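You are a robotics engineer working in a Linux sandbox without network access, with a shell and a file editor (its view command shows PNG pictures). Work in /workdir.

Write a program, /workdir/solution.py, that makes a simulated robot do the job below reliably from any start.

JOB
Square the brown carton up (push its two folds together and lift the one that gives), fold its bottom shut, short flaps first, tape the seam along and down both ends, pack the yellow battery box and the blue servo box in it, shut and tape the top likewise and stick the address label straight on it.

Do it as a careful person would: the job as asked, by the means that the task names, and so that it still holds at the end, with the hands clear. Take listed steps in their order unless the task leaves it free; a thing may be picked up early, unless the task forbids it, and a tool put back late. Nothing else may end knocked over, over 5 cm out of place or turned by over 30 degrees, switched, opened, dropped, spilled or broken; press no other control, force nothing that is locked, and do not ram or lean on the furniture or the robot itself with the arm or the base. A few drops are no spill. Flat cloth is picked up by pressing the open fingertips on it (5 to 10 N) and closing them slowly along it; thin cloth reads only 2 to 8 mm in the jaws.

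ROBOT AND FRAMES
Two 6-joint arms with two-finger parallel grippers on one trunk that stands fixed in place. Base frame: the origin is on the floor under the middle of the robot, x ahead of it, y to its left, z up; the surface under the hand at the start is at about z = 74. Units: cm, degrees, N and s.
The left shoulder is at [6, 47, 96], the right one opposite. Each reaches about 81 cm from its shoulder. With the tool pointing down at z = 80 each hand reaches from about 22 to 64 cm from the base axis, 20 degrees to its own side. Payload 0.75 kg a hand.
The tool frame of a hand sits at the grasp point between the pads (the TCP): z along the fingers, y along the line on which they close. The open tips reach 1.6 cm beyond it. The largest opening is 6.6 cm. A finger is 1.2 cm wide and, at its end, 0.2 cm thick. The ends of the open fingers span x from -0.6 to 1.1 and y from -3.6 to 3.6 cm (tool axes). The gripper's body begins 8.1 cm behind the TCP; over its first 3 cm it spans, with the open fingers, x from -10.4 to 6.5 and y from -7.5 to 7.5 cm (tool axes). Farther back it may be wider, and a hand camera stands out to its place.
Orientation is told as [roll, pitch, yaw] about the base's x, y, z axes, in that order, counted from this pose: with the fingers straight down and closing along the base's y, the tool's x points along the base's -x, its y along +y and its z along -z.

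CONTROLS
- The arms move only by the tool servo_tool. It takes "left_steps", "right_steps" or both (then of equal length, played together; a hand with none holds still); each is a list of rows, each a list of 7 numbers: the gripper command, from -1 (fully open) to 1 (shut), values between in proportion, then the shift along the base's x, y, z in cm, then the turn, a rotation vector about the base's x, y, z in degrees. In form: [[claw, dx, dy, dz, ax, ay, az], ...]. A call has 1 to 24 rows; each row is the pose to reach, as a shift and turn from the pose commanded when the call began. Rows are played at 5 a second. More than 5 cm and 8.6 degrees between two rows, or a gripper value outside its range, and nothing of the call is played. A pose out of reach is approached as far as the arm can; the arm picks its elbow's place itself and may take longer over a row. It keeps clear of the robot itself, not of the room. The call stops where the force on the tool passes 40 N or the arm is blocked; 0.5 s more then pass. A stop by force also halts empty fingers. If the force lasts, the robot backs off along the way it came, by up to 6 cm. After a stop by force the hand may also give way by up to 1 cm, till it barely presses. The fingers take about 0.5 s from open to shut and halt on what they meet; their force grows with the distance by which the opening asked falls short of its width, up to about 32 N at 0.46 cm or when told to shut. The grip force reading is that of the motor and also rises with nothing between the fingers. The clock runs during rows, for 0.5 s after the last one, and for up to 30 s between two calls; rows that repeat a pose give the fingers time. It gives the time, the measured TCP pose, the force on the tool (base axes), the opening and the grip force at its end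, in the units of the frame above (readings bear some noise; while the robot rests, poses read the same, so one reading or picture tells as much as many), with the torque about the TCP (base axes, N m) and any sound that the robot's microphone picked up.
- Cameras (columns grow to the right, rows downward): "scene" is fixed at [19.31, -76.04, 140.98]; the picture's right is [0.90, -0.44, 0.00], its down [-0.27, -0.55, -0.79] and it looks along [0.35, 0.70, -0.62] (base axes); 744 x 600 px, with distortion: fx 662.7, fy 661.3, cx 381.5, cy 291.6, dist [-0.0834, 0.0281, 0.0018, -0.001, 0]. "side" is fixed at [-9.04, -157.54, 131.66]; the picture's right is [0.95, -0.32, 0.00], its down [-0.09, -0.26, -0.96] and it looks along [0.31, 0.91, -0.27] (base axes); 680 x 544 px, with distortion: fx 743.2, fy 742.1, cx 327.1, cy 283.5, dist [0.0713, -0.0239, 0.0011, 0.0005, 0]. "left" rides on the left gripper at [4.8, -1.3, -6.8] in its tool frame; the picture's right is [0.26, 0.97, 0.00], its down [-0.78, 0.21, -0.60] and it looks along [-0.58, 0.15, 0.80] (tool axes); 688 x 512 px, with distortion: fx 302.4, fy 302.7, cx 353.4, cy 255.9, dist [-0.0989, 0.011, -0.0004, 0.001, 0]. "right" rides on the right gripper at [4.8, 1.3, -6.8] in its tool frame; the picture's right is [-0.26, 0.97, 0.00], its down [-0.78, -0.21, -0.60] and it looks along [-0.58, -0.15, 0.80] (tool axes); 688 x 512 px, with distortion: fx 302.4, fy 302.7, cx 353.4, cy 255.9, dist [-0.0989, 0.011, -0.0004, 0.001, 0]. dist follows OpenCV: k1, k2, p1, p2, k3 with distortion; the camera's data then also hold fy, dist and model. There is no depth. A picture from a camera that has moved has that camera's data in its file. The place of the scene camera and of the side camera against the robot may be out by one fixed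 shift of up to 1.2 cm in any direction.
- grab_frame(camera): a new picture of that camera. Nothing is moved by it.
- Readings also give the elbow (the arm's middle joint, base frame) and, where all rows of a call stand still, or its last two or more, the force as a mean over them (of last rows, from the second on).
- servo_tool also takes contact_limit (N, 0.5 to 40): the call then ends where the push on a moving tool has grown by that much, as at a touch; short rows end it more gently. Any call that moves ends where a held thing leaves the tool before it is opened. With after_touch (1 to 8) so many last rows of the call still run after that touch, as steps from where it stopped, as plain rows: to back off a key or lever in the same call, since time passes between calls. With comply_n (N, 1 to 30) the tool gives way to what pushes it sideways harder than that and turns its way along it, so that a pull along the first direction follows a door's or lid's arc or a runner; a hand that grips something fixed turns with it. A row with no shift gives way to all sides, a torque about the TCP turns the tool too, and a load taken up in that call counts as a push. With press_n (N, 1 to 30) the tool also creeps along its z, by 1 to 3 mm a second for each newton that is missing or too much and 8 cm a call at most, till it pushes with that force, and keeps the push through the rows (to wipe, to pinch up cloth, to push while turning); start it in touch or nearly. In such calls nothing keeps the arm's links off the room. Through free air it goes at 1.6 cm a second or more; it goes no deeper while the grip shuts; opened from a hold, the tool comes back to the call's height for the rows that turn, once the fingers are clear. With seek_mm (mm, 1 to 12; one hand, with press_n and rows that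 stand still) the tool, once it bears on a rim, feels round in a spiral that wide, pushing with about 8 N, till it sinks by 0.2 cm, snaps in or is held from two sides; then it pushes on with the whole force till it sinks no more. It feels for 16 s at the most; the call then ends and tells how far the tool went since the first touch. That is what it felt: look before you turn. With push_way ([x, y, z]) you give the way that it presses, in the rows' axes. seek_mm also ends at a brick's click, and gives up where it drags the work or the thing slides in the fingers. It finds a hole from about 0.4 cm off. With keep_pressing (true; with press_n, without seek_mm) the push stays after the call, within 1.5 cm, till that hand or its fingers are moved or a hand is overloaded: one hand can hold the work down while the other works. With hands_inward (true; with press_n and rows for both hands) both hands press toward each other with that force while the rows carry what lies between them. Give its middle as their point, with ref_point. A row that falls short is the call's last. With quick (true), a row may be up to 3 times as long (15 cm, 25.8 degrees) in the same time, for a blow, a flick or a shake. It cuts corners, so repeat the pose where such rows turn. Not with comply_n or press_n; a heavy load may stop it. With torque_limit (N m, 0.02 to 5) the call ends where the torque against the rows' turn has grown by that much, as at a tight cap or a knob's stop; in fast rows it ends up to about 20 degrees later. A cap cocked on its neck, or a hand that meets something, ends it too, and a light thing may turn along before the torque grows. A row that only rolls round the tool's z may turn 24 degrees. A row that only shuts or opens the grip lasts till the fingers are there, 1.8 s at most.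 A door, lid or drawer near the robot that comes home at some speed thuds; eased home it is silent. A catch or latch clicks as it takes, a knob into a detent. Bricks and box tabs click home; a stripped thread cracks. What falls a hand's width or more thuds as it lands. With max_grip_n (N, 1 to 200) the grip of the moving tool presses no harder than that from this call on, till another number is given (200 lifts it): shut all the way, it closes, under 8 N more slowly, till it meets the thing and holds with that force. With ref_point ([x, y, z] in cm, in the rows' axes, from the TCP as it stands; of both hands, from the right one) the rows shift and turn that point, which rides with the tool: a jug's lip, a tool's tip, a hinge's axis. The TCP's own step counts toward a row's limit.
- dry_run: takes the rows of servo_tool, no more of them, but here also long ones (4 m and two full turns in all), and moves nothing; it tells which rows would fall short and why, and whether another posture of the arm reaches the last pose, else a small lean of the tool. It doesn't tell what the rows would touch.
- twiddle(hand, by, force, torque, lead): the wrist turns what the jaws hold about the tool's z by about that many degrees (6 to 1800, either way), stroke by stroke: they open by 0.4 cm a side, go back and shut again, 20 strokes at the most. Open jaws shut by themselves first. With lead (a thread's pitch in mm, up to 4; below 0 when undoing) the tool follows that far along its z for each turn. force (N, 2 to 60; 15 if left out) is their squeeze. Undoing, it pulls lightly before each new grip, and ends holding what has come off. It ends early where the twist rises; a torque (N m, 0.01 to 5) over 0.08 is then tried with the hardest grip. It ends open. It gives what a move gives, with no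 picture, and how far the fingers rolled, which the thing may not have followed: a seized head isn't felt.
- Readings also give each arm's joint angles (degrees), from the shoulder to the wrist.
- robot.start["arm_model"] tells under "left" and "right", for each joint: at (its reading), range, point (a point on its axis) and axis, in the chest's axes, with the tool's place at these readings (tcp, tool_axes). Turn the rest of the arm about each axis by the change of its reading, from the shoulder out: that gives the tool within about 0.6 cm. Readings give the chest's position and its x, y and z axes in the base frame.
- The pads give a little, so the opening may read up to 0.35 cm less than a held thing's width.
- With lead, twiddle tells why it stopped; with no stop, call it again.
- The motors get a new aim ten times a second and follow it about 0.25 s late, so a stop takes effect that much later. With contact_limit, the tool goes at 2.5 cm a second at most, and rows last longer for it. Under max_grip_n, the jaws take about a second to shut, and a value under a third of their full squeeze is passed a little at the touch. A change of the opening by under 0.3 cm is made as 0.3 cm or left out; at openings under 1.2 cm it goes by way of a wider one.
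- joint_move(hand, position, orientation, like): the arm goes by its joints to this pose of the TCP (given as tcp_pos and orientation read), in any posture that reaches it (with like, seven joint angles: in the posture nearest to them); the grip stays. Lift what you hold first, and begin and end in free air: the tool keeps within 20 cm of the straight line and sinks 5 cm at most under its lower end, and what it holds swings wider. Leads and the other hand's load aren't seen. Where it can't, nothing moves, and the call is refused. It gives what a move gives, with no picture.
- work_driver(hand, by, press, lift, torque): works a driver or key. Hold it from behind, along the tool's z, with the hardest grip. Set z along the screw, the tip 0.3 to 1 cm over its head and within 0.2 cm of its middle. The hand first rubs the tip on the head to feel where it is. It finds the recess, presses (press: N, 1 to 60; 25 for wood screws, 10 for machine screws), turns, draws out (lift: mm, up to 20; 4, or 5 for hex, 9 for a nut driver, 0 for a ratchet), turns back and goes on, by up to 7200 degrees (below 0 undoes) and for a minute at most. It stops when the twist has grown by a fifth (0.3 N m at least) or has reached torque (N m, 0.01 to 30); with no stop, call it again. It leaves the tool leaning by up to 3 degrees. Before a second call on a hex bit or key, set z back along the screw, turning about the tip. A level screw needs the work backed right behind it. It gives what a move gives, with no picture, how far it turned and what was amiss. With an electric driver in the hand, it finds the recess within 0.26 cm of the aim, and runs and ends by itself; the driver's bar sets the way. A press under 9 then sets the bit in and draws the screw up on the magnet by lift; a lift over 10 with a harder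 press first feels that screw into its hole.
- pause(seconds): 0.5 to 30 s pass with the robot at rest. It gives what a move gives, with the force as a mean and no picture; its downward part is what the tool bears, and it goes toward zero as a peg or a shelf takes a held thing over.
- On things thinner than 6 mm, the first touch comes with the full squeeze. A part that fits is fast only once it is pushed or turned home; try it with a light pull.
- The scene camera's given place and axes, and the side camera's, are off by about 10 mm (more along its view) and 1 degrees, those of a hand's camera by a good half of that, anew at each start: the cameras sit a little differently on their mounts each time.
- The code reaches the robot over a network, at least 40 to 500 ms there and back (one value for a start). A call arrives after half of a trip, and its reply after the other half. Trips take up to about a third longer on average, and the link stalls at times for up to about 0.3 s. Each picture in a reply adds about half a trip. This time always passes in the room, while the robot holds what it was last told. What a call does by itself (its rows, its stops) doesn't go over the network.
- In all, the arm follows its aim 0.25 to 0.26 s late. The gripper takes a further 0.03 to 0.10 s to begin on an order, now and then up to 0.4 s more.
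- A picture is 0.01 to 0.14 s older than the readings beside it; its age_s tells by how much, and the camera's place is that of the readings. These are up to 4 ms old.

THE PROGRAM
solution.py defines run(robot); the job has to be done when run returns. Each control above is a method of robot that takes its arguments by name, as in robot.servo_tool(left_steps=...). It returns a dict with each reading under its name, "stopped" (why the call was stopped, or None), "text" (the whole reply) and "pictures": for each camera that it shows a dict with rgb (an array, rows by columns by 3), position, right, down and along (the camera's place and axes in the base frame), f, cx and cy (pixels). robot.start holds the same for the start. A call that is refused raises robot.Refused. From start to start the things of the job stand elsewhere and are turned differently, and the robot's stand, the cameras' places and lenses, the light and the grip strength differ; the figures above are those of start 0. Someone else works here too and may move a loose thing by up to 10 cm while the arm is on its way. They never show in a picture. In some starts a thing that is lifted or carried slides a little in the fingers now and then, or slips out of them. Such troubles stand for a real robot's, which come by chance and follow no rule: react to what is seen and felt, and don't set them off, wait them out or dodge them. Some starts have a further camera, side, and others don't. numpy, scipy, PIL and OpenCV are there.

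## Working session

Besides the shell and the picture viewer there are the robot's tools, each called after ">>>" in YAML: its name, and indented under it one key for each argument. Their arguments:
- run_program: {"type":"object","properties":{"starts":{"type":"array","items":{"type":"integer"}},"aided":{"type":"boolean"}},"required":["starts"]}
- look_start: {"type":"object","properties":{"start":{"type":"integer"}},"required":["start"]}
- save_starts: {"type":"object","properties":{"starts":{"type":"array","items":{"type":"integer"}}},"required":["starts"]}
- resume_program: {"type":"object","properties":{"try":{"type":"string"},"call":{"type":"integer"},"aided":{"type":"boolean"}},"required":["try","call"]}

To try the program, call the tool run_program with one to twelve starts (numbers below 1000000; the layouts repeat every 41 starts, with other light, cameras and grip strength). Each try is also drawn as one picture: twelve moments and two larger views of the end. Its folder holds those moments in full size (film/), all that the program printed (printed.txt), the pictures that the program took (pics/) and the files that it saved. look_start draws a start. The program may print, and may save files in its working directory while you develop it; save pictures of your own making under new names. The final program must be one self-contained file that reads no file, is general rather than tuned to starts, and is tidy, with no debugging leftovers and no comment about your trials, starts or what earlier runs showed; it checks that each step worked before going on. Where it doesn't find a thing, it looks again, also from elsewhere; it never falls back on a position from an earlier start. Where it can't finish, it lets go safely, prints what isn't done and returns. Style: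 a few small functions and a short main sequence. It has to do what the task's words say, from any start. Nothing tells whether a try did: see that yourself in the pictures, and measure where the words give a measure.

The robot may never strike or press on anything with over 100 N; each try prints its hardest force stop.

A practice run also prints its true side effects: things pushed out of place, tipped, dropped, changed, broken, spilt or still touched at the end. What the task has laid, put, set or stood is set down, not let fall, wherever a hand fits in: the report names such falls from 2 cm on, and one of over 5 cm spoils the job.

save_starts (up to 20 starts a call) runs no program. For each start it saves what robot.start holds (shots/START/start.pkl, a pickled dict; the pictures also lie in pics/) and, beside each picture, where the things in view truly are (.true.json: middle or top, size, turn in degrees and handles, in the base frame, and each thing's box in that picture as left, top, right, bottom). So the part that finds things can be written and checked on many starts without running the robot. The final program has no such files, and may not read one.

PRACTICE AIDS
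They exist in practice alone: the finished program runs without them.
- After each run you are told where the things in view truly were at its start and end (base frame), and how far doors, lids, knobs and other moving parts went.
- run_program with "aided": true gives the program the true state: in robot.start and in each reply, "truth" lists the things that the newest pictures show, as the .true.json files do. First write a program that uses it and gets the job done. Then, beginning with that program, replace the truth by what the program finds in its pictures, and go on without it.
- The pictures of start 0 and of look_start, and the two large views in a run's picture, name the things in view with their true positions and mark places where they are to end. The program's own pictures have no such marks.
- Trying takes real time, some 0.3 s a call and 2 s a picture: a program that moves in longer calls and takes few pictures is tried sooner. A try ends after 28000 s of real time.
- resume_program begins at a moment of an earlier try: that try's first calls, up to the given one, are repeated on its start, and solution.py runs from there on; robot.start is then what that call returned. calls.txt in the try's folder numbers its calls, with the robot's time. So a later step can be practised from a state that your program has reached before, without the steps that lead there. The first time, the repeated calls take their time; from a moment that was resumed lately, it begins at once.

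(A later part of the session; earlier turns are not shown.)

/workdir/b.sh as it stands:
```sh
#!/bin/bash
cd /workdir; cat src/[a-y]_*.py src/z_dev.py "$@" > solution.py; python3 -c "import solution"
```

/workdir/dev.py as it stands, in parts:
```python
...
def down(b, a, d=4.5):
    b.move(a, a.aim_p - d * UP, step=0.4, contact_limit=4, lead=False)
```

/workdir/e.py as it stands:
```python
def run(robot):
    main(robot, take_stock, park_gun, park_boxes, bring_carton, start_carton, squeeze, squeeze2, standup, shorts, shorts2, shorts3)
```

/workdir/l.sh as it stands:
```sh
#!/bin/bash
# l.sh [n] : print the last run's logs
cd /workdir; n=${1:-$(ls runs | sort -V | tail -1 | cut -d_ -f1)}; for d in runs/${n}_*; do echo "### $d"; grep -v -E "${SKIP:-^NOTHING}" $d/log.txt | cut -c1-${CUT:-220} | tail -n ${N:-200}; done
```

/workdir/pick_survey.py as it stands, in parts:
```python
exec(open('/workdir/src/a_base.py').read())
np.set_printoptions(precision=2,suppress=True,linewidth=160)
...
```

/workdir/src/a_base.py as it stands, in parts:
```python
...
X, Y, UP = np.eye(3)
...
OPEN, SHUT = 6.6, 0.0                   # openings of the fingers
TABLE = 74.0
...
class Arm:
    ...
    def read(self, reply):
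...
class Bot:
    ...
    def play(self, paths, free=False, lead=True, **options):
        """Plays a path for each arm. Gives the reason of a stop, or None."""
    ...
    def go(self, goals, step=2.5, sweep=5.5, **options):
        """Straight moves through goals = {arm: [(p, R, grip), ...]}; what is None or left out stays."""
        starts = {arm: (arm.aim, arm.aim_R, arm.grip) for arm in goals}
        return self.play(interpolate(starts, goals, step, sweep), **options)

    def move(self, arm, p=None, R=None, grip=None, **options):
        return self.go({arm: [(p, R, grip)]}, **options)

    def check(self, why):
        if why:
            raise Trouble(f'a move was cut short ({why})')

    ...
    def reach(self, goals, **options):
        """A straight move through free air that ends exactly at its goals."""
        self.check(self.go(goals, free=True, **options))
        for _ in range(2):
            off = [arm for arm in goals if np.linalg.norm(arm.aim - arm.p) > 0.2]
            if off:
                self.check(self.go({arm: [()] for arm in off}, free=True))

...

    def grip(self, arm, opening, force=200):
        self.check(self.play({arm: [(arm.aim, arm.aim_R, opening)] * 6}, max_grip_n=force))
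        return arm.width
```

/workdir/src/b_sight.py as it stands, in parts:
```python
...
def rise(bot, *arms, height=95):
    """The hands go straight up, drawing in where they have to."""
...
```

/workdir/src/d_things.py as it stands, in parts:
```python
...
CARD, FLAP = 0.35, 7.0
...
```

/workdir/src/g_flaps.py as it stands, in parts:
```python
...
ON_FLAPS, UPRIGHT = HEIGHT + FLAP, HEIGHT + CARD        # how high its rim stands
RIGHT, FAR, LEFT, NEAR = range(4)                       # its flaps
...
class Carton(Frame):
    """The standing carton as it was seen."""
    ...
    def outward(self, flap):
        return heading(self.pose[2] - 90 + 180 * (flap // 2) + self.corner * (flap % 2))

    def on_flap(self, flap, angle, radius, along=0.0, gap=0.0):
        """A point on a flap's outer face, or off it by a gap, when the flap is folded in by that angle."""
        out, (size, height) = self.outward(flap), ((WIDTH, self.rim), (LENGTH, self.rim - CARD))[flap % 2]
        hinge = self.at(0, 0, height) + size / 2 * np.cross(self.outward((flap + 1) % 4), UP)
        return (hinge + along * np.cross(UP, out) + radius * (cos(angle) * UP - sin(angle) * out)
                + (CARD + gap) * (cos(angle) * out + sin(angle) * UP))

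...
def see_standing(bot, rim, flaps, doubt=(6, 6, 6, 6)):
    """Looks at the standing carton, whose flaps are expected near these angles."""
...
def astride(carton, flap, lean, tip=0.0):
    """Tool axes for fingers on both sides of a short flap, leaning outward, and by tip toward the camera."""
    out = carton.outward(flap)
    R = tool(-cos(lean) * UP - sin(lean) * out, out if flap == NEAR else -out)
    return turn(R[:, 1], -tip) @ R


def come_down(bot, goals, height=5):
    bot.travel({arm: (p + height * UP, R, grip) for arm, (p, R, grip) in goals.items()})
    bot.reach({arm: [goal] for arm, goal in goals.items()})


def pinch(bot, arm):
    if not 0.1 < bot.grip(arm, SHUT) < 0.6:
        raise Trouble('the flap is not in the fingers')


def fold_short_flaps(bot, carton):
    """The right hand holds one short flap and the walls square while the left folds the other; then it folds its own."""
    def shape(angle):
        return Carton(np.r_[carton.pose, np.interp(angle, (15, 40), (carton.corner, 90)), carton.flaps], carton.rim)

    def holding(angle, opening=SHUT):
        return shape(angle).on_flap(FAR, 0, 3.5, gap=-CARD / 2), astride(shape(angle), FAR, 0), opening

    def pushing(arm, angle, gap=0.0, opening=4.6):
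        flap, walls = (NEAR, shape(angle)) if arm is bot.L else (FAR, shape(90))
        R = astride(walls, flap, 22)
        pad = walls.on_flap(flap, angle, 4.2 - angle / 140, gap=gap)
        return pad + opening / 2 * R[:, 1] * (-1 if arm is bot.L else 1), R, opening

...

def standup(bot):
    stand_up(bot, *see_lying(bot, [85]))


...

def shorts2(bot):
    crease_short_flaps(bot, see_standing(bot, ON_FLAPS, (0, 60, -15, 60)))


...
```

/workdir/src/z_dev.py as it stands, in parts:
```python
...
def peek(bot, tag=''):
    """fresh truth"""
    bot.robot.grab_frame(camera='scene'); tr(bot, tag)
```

>>> resume_program:
  try: "087_start38"
  call: 326
  aided: true

```text
start 38: the program ran to its end; ended at 795 s after 61 calls; force stops 0; side effects: parcel left bottom is still touched; parcel right bottom is still touched; picture: runs/089_start38/film.png
truly, at the start (base frame, cm): brown carton middle [39.0, 0.8, 74.2], turned -100.0 degrees; yellow battery box middle [49.6, 15.2, 75.7], turned -89.0 degrees; brown carton inside top [35.1, 1.5, 81.3], turned -100.0 degrees; blue servo box middle [59.3, -1.3, 75.4], turned 58.0 degrees; address label middle [58.0, 18.0, 81.5], turned -90.0 degrees; brown carton back wall middle [36.6, -13.0, 75.1], turned to 178.0 degrees (shut 90.0, open 0.0); brown carton back bottom flap middle [28.6, -11.6, 75.1], turned to 0.0 degrees (shut 90.0, open 0.0); brown carton right wall middle [36.0, -16.0, 74.4], turned to 2.0 degrees (shut 90.0, open 0.0); brown carton right bottom flap middle [28.4, -14.6, 74.4], turned to -0.0 degrees (shut 90.0, open 0.0); brown carton back top flap middle [44.6, -14.4, 75.1], turned to 0.0 degrees (shut 90.0, open 0.0); brown carton right top flap middle [43.7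, -17.3, 74.4], turned to -0.0 degrees (shut 90.0, open 0.0); brown carton front bottom flap middle [31.0, 2.2, 74.2], turned to 0.0 degrees (shut 90.0, open 0.0); brown carton left wall middle [39.5, 3.7, 74.8], turned to 2.0 degrees (shut 90.0, open 0.0); brown carton left bottom flap middle [31.9, 5.1, 74.8], turned to 0.0 degrees (shut 90.0, open 0.0); brown carton front top flap middle [47.0, -0.6, 74.2], turned to 0.0 degrees (shut 90.0, open 0.0); brown carton left top flap middle [47.2, 2.4, 74.8], turned to 0.0 degrees (shut 90.0, open 0.0)
truly, at the end (base frame, cm): brown carton middle [29.4, -12.2, 85.6], turned -53.0 degrees; yellow battery box middle [46.9, -43.2, 75.7], turned 179.0 degrees; brown carton inside top [35.2, -7.9, 89.6], turned -53.0 degrees; address label middle [58.0, 18.0, 81.5], turned -90.0 degrees; brown carton left bottom flap middle [30.7, -1.9, 87.3], turned to 135.5 degrees (shut 90.0, open 0.0); brown carton right bottom flap middle [41.4, -16.3, 93.4], turned to -1.0 degrees (shut 90.0, open 0.0); brown carton left wall middle [29.3, 0.1, 85.6], turned to 88.7 degrees (shut 90.0, open 0.0); brown carton right wall middle [41.4, -16.2, 85.7], turned to 88.7 degrees (shut 90.0, open 0.0); brown carton left top flap middle [29.3, 0.1, 77.9], turned to 0.0 degrees (shut 90.0, open 0.0); brown carton back wall middle [41.2, -3.9, 85.6], turned to 91.3 degrees (shut 90.0, open 0.0); brown carton back bottom flap middle [41.7, -3.5, 93.7], turned to -11.5 degrees (shut 90.0, open 0.0); brown carton right top flap middle [41.3, -16.2, 77.9], turned to 0.0 degrees (shut 90.0, open 0.0); brown carton front bottom flap middle [29.4, -12.2, 93.8], turned to -0.2 degrees (shut 90.0, open 0.0); brown carton back top flap middle [41.0, -4.0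, 77.5], turned to 2.7 degrees (shut 90.0, open 0.0); brown carton front top flap middle [29.3, -12.3, 77.5], turned to -2.2 degrees (shut 90.0, open 0.0); carton leaflet middle [75.7, -12.6, 87.3], turned -89.0 degrees
truly, parts that move: brown carton back wall turns from 90 (shut) to 0 (open) degrees: 178 at the start, 90.9 to 178 on the way, 91.3 at the end; brown carton back bottom flap turns from 90 (shut) to 0 (open) degrees: 0 at the start, -11.5 to 0 on the way, -11.5 at the end; brown carton right wall turns from 90 (shut) to 0 (open) degrees: 2 at the start, 2 to 89.1 on the way, 88.7 at the end; brown carton right bottom flap turns from 90 (shut) to 0 (open) degrees: -0 at the start, -5.4 to 11.7 on the way, -1 at the end; brown carton back top flap turns from 90 (shut) to 0 (open) degrees: 0 at the start, 0 to 3.6 on the way, 2.7 at the end; brown carton right top flap turns from 90 (shut) to 0 (open) degrees: -0 at the start, -0 to -0 on the way, 0 at the end; brown carton front bottom flap turns from 90 (shut) to 0 (open) degrees: 0 at the start, -0.2 to 0.5 on the way, -0.2 at the end; brown carton left wall turns from 90 (shut) to 0 (open) degrees: 2 at the start, 2 to 89.1 on the way, 88.7 at the end
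```

```bash
cd /workdir; ./l.sh
```

```text
### runs/089_start38
from /workdir/runs/087_start38/01_ck_standup_T699.9.pk 699.9 0.0
== shorts
   standing [ 36.72 -11.01 -55.2   79.02   1.53   1.49 -15.17  -2.05] 0.87
[330] seen bbf=-12 btf=1 ftf=1 lw=79 C(30.3 -14.0 85.6) -55 t90
[337] holding L(-9.8 -0.1 20.7) lag(0.1 0.0 0.1) F(7 -1 2) R(10.2 0.1 19.2) lag(0.0 -0.1 0.0) F(0 -9 -0) bbf=-12 btf=1 ftf=1 lw=79 C(30.4 -14.0 85.7) -55 t90
[339] near 15 L(-7.5 -0.6 20.5) lag(0.3 0.0 0.1) F(-14 2 -1) R(10.4 0.1 19.2) lag(-0.2 -0.1 0.0) F(2 -8 -1) bbf=-12 btf=1 ftf=1 lbf=7 lw=78 C(30.5 -14.2 85.7) -55 t90
[341] near 40 L(-5.8 -0.4 20.2) lag(0.2 0.4 -0.4) F(-16 2 3) R(11.0 0.2 19.2) lag(-0.8 -0.2 0.0) F(5 -7 -1) bbf=-12 ftf=1 lbf=21 lw=87 rbf=2 C(31.3 -15.8 85.7) -54 t90
[343] near 70 L(-4.5 -0.4 19.2) lag(-0.0 0.4 -1.0) F(-11 0 6) R(11.0 0.2 19.2) lag(-0.8 -0.2 0.0) F(4 -8 -1) bbf=-12 ftf=1 lbf=49 lw=87 rbf=2 C(31.3 -15.8 85.7) -54 t90
[345] near 90 L(-4.1 -0.3 18.0) lag(-0.2 0.3 -1.1) F(4 -2 11) R(10.9 0.2 19.2) lag(-0.7 -0.2 0.0) F(3 -6 0) bbf=-12 lbf=70 lw=87 rbf=1 C(31.3 -15.8 85.7) -54 t90
[347] near 118 L(-4.6 -0.1 16.4) lag(-0.2 0.1 -1.0) F(16 -3 5) R(10.2 0.2 19.2) lag(-0.1 -0.2 0.0) F(1 1 2) bbf=-12 lbf=100 lw=88 C(31.0 -15.2 85.7) -54 t90
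[350] changed L(-5.5 -0.0 16.5) lag(-0.1 0.0 -0.6) F(13 -1 3) R(9.2 0.1 20.8) lag(0.1 -0.1 -0.0) F(-1 -7 -1) bbf=-12 lbf=89 lw=88 C(31.0 -15.2 85.7) -54 t90
[352] far 15 L(-5.5 -0.0 16.5) lag(-0.0 0.0 -0.6) F(10 -1 2) R(7.6 0.1 20.7) lag(-0.4 -0.1 0.0) F(5 9 0) bbf=-12 lbf=89 lw=88 rbf=7 C(31.0 -15.1 85.8) -54 t90
[354] far 40 L(-5.6 -0.1 16.5) lag(0.0 0.1 -0.7) F(8 -1 3) R(6.4 0.2 20.1) lag(-0.8 -0.2 -0.2) F(5 2 8) bbf=-12 lbf=89 lw=87 rbf=12 C(30.3 -14.1 85.6) -54 t90
[356] far 70 L(-5.6 -0.1 16.5) lag(0.0 0.1 -0.7) F(7 -2 1) R(4.8 0.1 18.2) lag(-0.3 -0.1 -0.0) F(3 1 4) bbf=-12 lbf=89 lw=87 rbf=3 C(29.1 -12.3 85.6) -54 t90
[358] far 90 L(-5.6 -0.1 16.5) lag(0.1 0.1 -0.7) F(7 -1 1) R(4.6 0.1 17.0) lag(-0.3 -0.1 -0.1) F(2 1 6) bbf=-12 lbf=89 lw=87 rbf=2 C(28.8 -12.1 85.6) -54 t90
[360] far 118 L(-5.6 -0.0 16.5) lag(0.0 0.0 -0.7) F(6 -1 1) R(4.6 0.5 16.7) lag(0.2 -0.5 -1.4) F(1 4 22) bbf=-12 btf=4 ftf=-2 lbf=89 lw=87 rbf=2 C(29.1 -11.8 85.6) -54 t90
[363] off L(-6.5 -0.2 24.5) lag(0.1 0.2 0.6) F(-0 1 -4) bbf=-12 btf=2 ftf=-1 lbf=51 lw=87 rbf=2 C(29.2 -12.2 85.6) -53 t90
CKPT shorts call 364 time 752.5
== shorts2
   standing [ 35.01  -8.19 -52.99  87.15  -1.32  23.32 -17.2   49.9 ] 0.86
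[371] seen bbf=-12 btf=2 ftf=-1 lbf=51 lw=87 rbf=2 C(29.2 -12.2 85.6) -53 t90
[378] (0, 6.6) w 6.61 6.61 L(-9.6 1.4 16.3) lag(-0.0 0.1 -0.4) F(2 -2 6) R(9.8 1.5 16.1) lag(-0.0 0.0 -0.1) F(0 1 3) bbf=-12 btf=2 ftf=-1 lbf=79 lw=87 rbf=2 C(29.2 -12.2 85.6) -54 t90
[380] (2.6, 6.6) w 6.61 6.61 L(-9.2 1.7 14.0) lag(-0.1 0.1 -0.5) F(3 -1 7) R(9.5 2.1 14.4) lag(-0.0 -0.2 -1.0) F(1 -1 14) bbf=-12 btf=3 ftf=-2 lbf=111 lw=88 C(29.4 -12.2 85.6) -54 t90
[382] (2.6, 4) w 4.03 4.0 L(-9.0 1.8 13.9) lag(-0.2 0.0 -0.4) F(4 -1 6) R(9.3 2.1 14.4) lag(0.1 -0.2 -1.0) F(0 -1 14) bbf=-12 btf=2 ftf=-2 lbf=117 lw=89 rbf=-5 C(29.1 -11.7 85.6) -54 t90
    ![383] stopped in row 1 (left hand): the held thing left the tool; the commanded pose is now the  stopped in row 1 (left hand): the held thing left the tool; the commanded pose is now the measured one
FAILED Trouble('a move was cut short (stopped in row 1 (left hand): the held thing left the tool; ['1311, in shorts2', '1297, in crease_short_flaps', '288, in check']
[383]  L(-9.3 1.9 13.6) lag(0.0 0.0 0.0) F(-2 -1 8) R(9.3 2.2 14.5) lag(0.0 0.0 0.0) F(1 2 17) bbf=-12 btf=3 ftf=-2 lbf=136 lw=89 rbf=-1 C(29.4 -12.1 85.6) -54 t90
```

```bash
cd /workdir; python3 - <<'E'
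s=open('src/g_flaps.py').read()
a=s.index('def fold_short_flaps'); b=s.index('def standup')
new='''def pushing(carton, flap, angle, gap=0.0):
    """The pose in which the outer finger's pad is on a short flap at that angle."""
    R = astride(carton, flap, 22)
    return carton.on_flap(flap, angle, 4.2 - angle / 140, gap=gap) + (flap - 2) * -2.3 * R[:, 1], R, 4.6


def crease(bot, arm, carton, flap):
    """Squeezes a folded short flap to its wall, so that it will stay down. The fingers stay astride the wall."""
    def over(inward, depth, opening):
        return carton.on_flap(flap, 0, -depth, gap=-CARD / 2 - inward) - 1.5 * R[:, 0], R, opening

    R = astride(carton, flap, 6, 8)
    bot.check(bot.go({arm: [pushing(carton, flap, a) for a in (90, 60, 40)] + [(arm.aim + 6.5 * UP,)]}, step=1))
    bot.reach({arm: [over(0.5, -6.5, OPEN)]})
    peek(bot, 'over')  #DEV
    bot.check(bot.move(arm, *over(0.2, 3.2, OPEN), step=0.6))
    peek(bot, 'down')  #DEV
    bot.grip(arm, 0.8, 18)
    peek(bot, f'closed {arm.width}')  #DEV
    bot.check(bot.go({arm: [over(0.2, 3.2, 2.5), over(1.9, 2.4, 4.6)]}, step=0.6))
    peek(bot, 'astride')  #DEV


def fold_short_flaps(bot, carton):
    """The right hand holds one short flap and the walls square while the left folds the other; then they swap."""
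    def shape(angle):
        return Carton(np.r_[carton.pose, np.interp(angle, (15, 40), (carton.corner, 90)), carton.flaps], carton.rim)

    def holding(angle, opening=SHUT):
        return shape(angle).on_flap(FAR, 0, 3.5, gap=-CARD / 2), astride(shape(angle), FAR, 0), opening

    (L, R), angles, square = bot.arms, range(0, 131, 10), shape(90)
    come_down(bot, {L: pushing(carton, NEAR, 0, 1.5), R: holding(0, OPEN)}, 6)
    pinch(bot, R)
    bot.check(bot.go({L: [pushing(shape(a), NEAR, a) for a in angles], R: [holding(a) for a in angles]}, step=0.5))
    peek(bot, 'near')  #DEV
    crease(bot, L, square, NEAR)
    bot.check(bot.go({R: [holding(90, 4.6), pushing(square, FAR, 0, 1)]}, step=0.7))
    bot.check(bot.go({R: [pushing(square, FAR, a) for a in angles]}, step=0.5))
    peek(bot, 'far')  #DEV
    crease(bot, R, square, FAR)
    bot.check(bot.go({arm: [(arm.aim + 0.8 * square.outward(flap) + UP,), (arm.aim + 5 * UP + square.outward(flap),)]
                      for arm, flap in ((L, NEAR), (R, FAR))}, step=0.7))
    rise(bot, L, R, height=TABLE + carton.rim + FLAP + 2)
    peek(bot, 'off')  #DEV


'''
new=new.replace("(flap - 2) * -2.3 * R[:, 1]","(2.3 if flap == FAR else -2.3) * R[:, 1]")
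s=s[:a]+new+s[b:]
s=s[:s.index('def shorts2')]+'''def shorts2(bot):
    see_standing(bot, ON_FLAPS, (0, 90, -15, 90))
'''
open('src/g_flaps.py','w').write(s)
s=open('src/a_base.py').read()
a=s.index("    def grip(self")
s=s[:a]+'''    def grip(self, arm, opening, force=200):
        """Moves only the fingers; what slides between them on the way does not end that. Gives their opening."""
        for _ in range(4):
            why = self.play({arm: [(arm.aim, arm.aim_R, opening)] * 6}, max_grip_n=force)
            if 'held thing' not in (why or ''):
                break
        self.check(why)
        return arm.width
'''
open('src/a_base.py','w').write(s)
E
sed -i 's/, shorts3)/)/' e.py; ./b.sh e.py
```

```text
(no output)
```

>>> resume_program:
  try: "087_start38"
  call: 326
  aided: true

```text
start 38: the program ran to its end; ended at 803 s after 49 calls; force stops 0; side effects: none; picture: runs/090_start38/film.png
truly, at the start (base frame, cm): brown carton middle [39.0, 0.8, 74.2], turned -100.0 degrees; yellow battery box middle [49.6, 15.2, 75.7], turned -89.0 degrees; brown carton inside top [35.1, 1.5, 81.3], turned -100.0 degrees; blue servo box middle [59.3, -1.3, 75.4], turned 58.0 degrees; address label middle [58.0, 18.0, 81.5], turned -90.0 degrees; brown carton back wall middle [36.6, -13.0, 75.1], turned to 178.0 degrees (shut 90.0, open 0.0); brown carton back bottom flap middle [28.6, -11.6, 75.1], turned to 0.0 degrees (shut 90.0, open 0.0); brown carton right wall middle [36.0, -16.0, 74.4], turned to 2.0 degrees (shut 90.0, open 0.0); brown carton right bottom flap middle [28.4, -14.6, 74.4], turned to -0.0 degrees (shut 90.0, open 0.0); brown carton back top flap middle [44.6, -14.4, 75.1], turned to 0.0 degrees (shut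 90.0, open 0.0); brown carton right top flap middle [43.7, -17.3, 74.4], turned to -0.0 degrees (shut 90.0, open 0.0); brown carton front bottom flap middle [31.0, 2.2, 74.2], turned to 0.0 degrees (shut 90.0, open 0.0); brown carton left wall middle [39.5, 3.7, 74.8], turned to 2.0 degrees (shut 90.0, open 0.0); brown carton left bottom flap middle [31.9, 5.1, 74.8], turned to 0.0 degrees (shut 90.0, open 0.0); brown carton front top flap middle [47.0, -0.6, 74.2], turned to 0.0 degrees (shut 90.0, open 0.0); brown carton left top flap middle [47.2, 2.4, 74.8], turned to 0.0 degrees (shut 90.0, open 0.0)
truly, at the end (base frame, cm): brown carton middle [31.0, -15.9, 85.6], turned -54.0 degrees; yellow battery box middle [46.9, -43.2, 75.7], turned 179.0 degrees; brown carton inside top [36.8, -11.7, 89.6], turned -54.0 degrees; blue servo box middle [34.3, -43.3, 75.4], turned 180.0 degrees; address label middle [58.0, 18.0, 81.5], turned -90.0 degrees; brown carton front bottom flap middle [31.0, -15.9, 93.8], turned to -0.0 degrees (shut 90.0, open 0.0); brown carton right bottom flap middle [41.2, -17.4, 88.6], turned to 109.9 degrees (shut 90.0, open 0.0); brown carton back bottom flap middle [43.6, -7.6, 93.7], turned to -11.5 degrees (shut 90.0, open 0.0); brown carton right wall middle [43.0, -20.2, 85.6], turned to 87.1 degrees (shut 90.0, open 0.0); brown carton left bottom flap middle [32.9, -6.5, 88.6], turned to 109.5 degrees (shut 90.0, open 0.0); brown carton back wall middle [43.0, -8.0, 85.6], turned to 92.9 degrees (shut 90.0, open 0.0); brown carton left wall middle [31.0, -3.7, 85.6], turned to 87.1 degrees (shut 90.0, open 0.0); brown carton right top flap middle [43.0, -20.2, 77.9], turned to 0.0 degrees (shut 90.0, open 0.0); brown carton front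 top flap middle [31.1, -15.9, 77.5], turned to 0.9 degrees (shut 90.0, open 0.0); brown carton back top flap middle [43.0, -8.0, 77.5], turned to 0.4 degrees (shut 90.0, open 0.0); brown carton left top flap middle [31.0, -3.7, 77.9], turned to 0.0 degrees (shut 90.0, open 0.0)
truly, parts that move: brown carton back wall turns from 90 (shut) to 0 (open) degrees: 178 at the start, 91.3 to 178 on the way, 92.9 at the end; brown carton back bottom flap turns from 90 (shut) to 0 (open) degrees: 0 at the start, -11.5 to 0 on the way, -11.5 at the end; brown carton right wall turns from 90 (shut) to 0 (open) degrees: 2 at the start, 2 to 88.6 on the way, 87.1 at the end; brown carton right bottom flap turns from 90 (shut) to 0 (open) degrees: -0 at the start, -0.4 to 170.7 on the way, 109.9 at the end; brown carton back top flap turns from 90 (shut) to 0 (open) degrees: 0 at the start, 0 to 1 on the way, 0.4 at the end; brown carton right top flap turns from 90 (shut) to 0 (open) degrees: -0 at the start, -0 to -0 on the way, 0 at the end; brown carton front bottom flap turns from 90 (shut) to 0 (open) degrees: 0 at the start, 0 to 0.5 on the way, -0 at the end; brown carton left wall turns from 90 (shut) to 0 (open) degrees: 2 at the start, 2 to 88.6 on the way, 87.1 at the end
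```

```bash
cd /workdir; ./l.sh
```

```text
### runs/090_start38
from /workdir/runs/087_start38/01_ck_standup_T699.9.pk 699.9 0.0
== shorts
   standing [ 36.72 -11.01 -55.2   79.02   1.53   1.49 -15.17  -2.05] 0.87
[330] seen bbf=-12 btf=1 ftf=1 lw=79 C(30.3 -14.0 85.6) -55 t90
[338] near L(-4.8 -0.0 15.8) lag(-0.4 0.0 -1.0) F(17 -3 4) R(9.8 0.1 19.2) lag(0.3 -0.1 0.1) F(-1 -4 -1) bbf=-12 lbf=108 lw=89 C(30.8 -14.9 85.7) -55 t90
[342] over L(-9.6 1.5 22.5) lag(-0.0 -0.0 -0.0) F(-16 3 -5) R(9.9 0.2 19.2) lag(0.3 -0.2 0.1) F(-1 -3 -0) bbf=-12 lbf=55 lw=89 C(30.9 -14.9 85.7) -54 t90
[344] down L(-9.8 1.7 13.4) lag(-0.2 -0.2 -0.7) F(3 -1 7) R(9.9 0.2 19.2) lag(0.2 -0.2 0.1) F(-0 -3 0) bbf=-12 lbf=121 lw=89 C(30.9 -15.0 85.7) -54 t90
    ![345] stopped in row 3 (left hand): the held thing left the tool; the commanded pose is now the  stopped in row 3 (left hand): the held thing left the tool; the commanded pose is now the measured one
[347] closed 0.81 L(-10.1 1.6 12.5) lag(0.0 0.0 -0.0) F(9 -1 -3) R(9.9 0.2 19.1) lag(0.3 -0.2 0.1) F(0 -5 -2) bbf=-12 lbf=171 lw=89 C(30.9 -15.0 85.7) -54 t90
[349] astride L(-8.3 1.5 14.5) lag(-0.0 -0.0 -1.0) F(-15 3 -2) R(9.9 0.2 19.2) lag(0.3 -0.2 0.1) F(-0 -4 -2) bbf=-12 lbf=106 lw=88 C(30.8 -15.0 85.7) -54 t90
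[353] far L(-8.2 1.6 14.6) lag(-0.1 -0.1 -1.0) F(-7 1 1) R(4.5 0.1 15.4) lag(0.7 -0.1 -0.7) F(-3 1 5) bbf=-12 ftf=1 lbf=107 lw=87 rbf=116 C(30.9 -15.0 85.7) -54 t90
[357] over L(-8.1 1.6 14.5) lag(-0.2 -0.1 -1.0) F(-5 1 1) R(9.7 1.5 22.5) lag(-0.0 -0.0 -0.0) F(1 0 1) bbf=-12 ftf=1 lbf=106 lw=87 rbf=59 C(30.9 -15.1 85.6) -54 t90
[359] down L(-8.2 1.6 14.5) lag(-0.1 -0.1 -1.0) F(-4 1 1) R(10.0 1.6 13.2) lag(0.0 -0.1 -0.5) F(-1 1 6) bbf=-12 lbf=107 lw=87 rbf=127 C(30.9 -15.1 85.6) -54 t90
[361] closed 0.84 L(-8.1 1.6 14.5) lag(-0.2 -0.1 -0.9) F(-3 0 1) R(10.1 1.4 12.7) lag(-0.2 0.1 0.1) F(-0 -1 4) bbf=-12 lbf=108 lw=87 rbf=171 C(30.9 -15.5 85.6) -53 t90
[363] astride L(-8.1 1.6 14.4) lag(-0.2 -0.1 -0.9) F(-4 0 1) R(8.3 1.5 13.6) lag(-0.0 -0.0 -0.1) F(1 1 -4) bbf=-12 lbf=108 lw=87 rbf=118 C(30.9 -15.5 85.6) -53 t90
[366] off bbf=-12 lbf=110 lw=87 rbf=110 C(31.1 -15.8 85.6) -54 t90
CKPT shorts call 367 time 780.8
== shorts2
   standing [ 36.85 -11.67 -53.23  88.11  -0.96 113.11 -15.88 112.83] 0.96
[374] seen bbf=-12 lbf=110 lw=87 rbf=110 C(31.1 -15.8 85.6) -54 t90
CKPT shorts2 call 375 time 802.8
```

```bash
cd /workdir; wc -l src/*.py; cat e.py; cat b.sh
```

```text
  333 src/a_base.py
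  213 src/b_sight.py
  114 src/c_fit.py
  102 src/d_things.py
  203 src/e_clear.py
  190 src/f_square.py
  160 src/g_flaps.py
  106 src/z_dev.py
 1421 total
def run(robot):
    main(robot, take_stock, park_gun, park_boxes, bring_carton, start_carton, squeeze, squeeze2, standup, shorts, shorts2)
#!/bin/bash
cd /workdir; cat src/[a-y]_*.py src/z_dev.py "$@" > solution.py; python3 -c "import solution"
```

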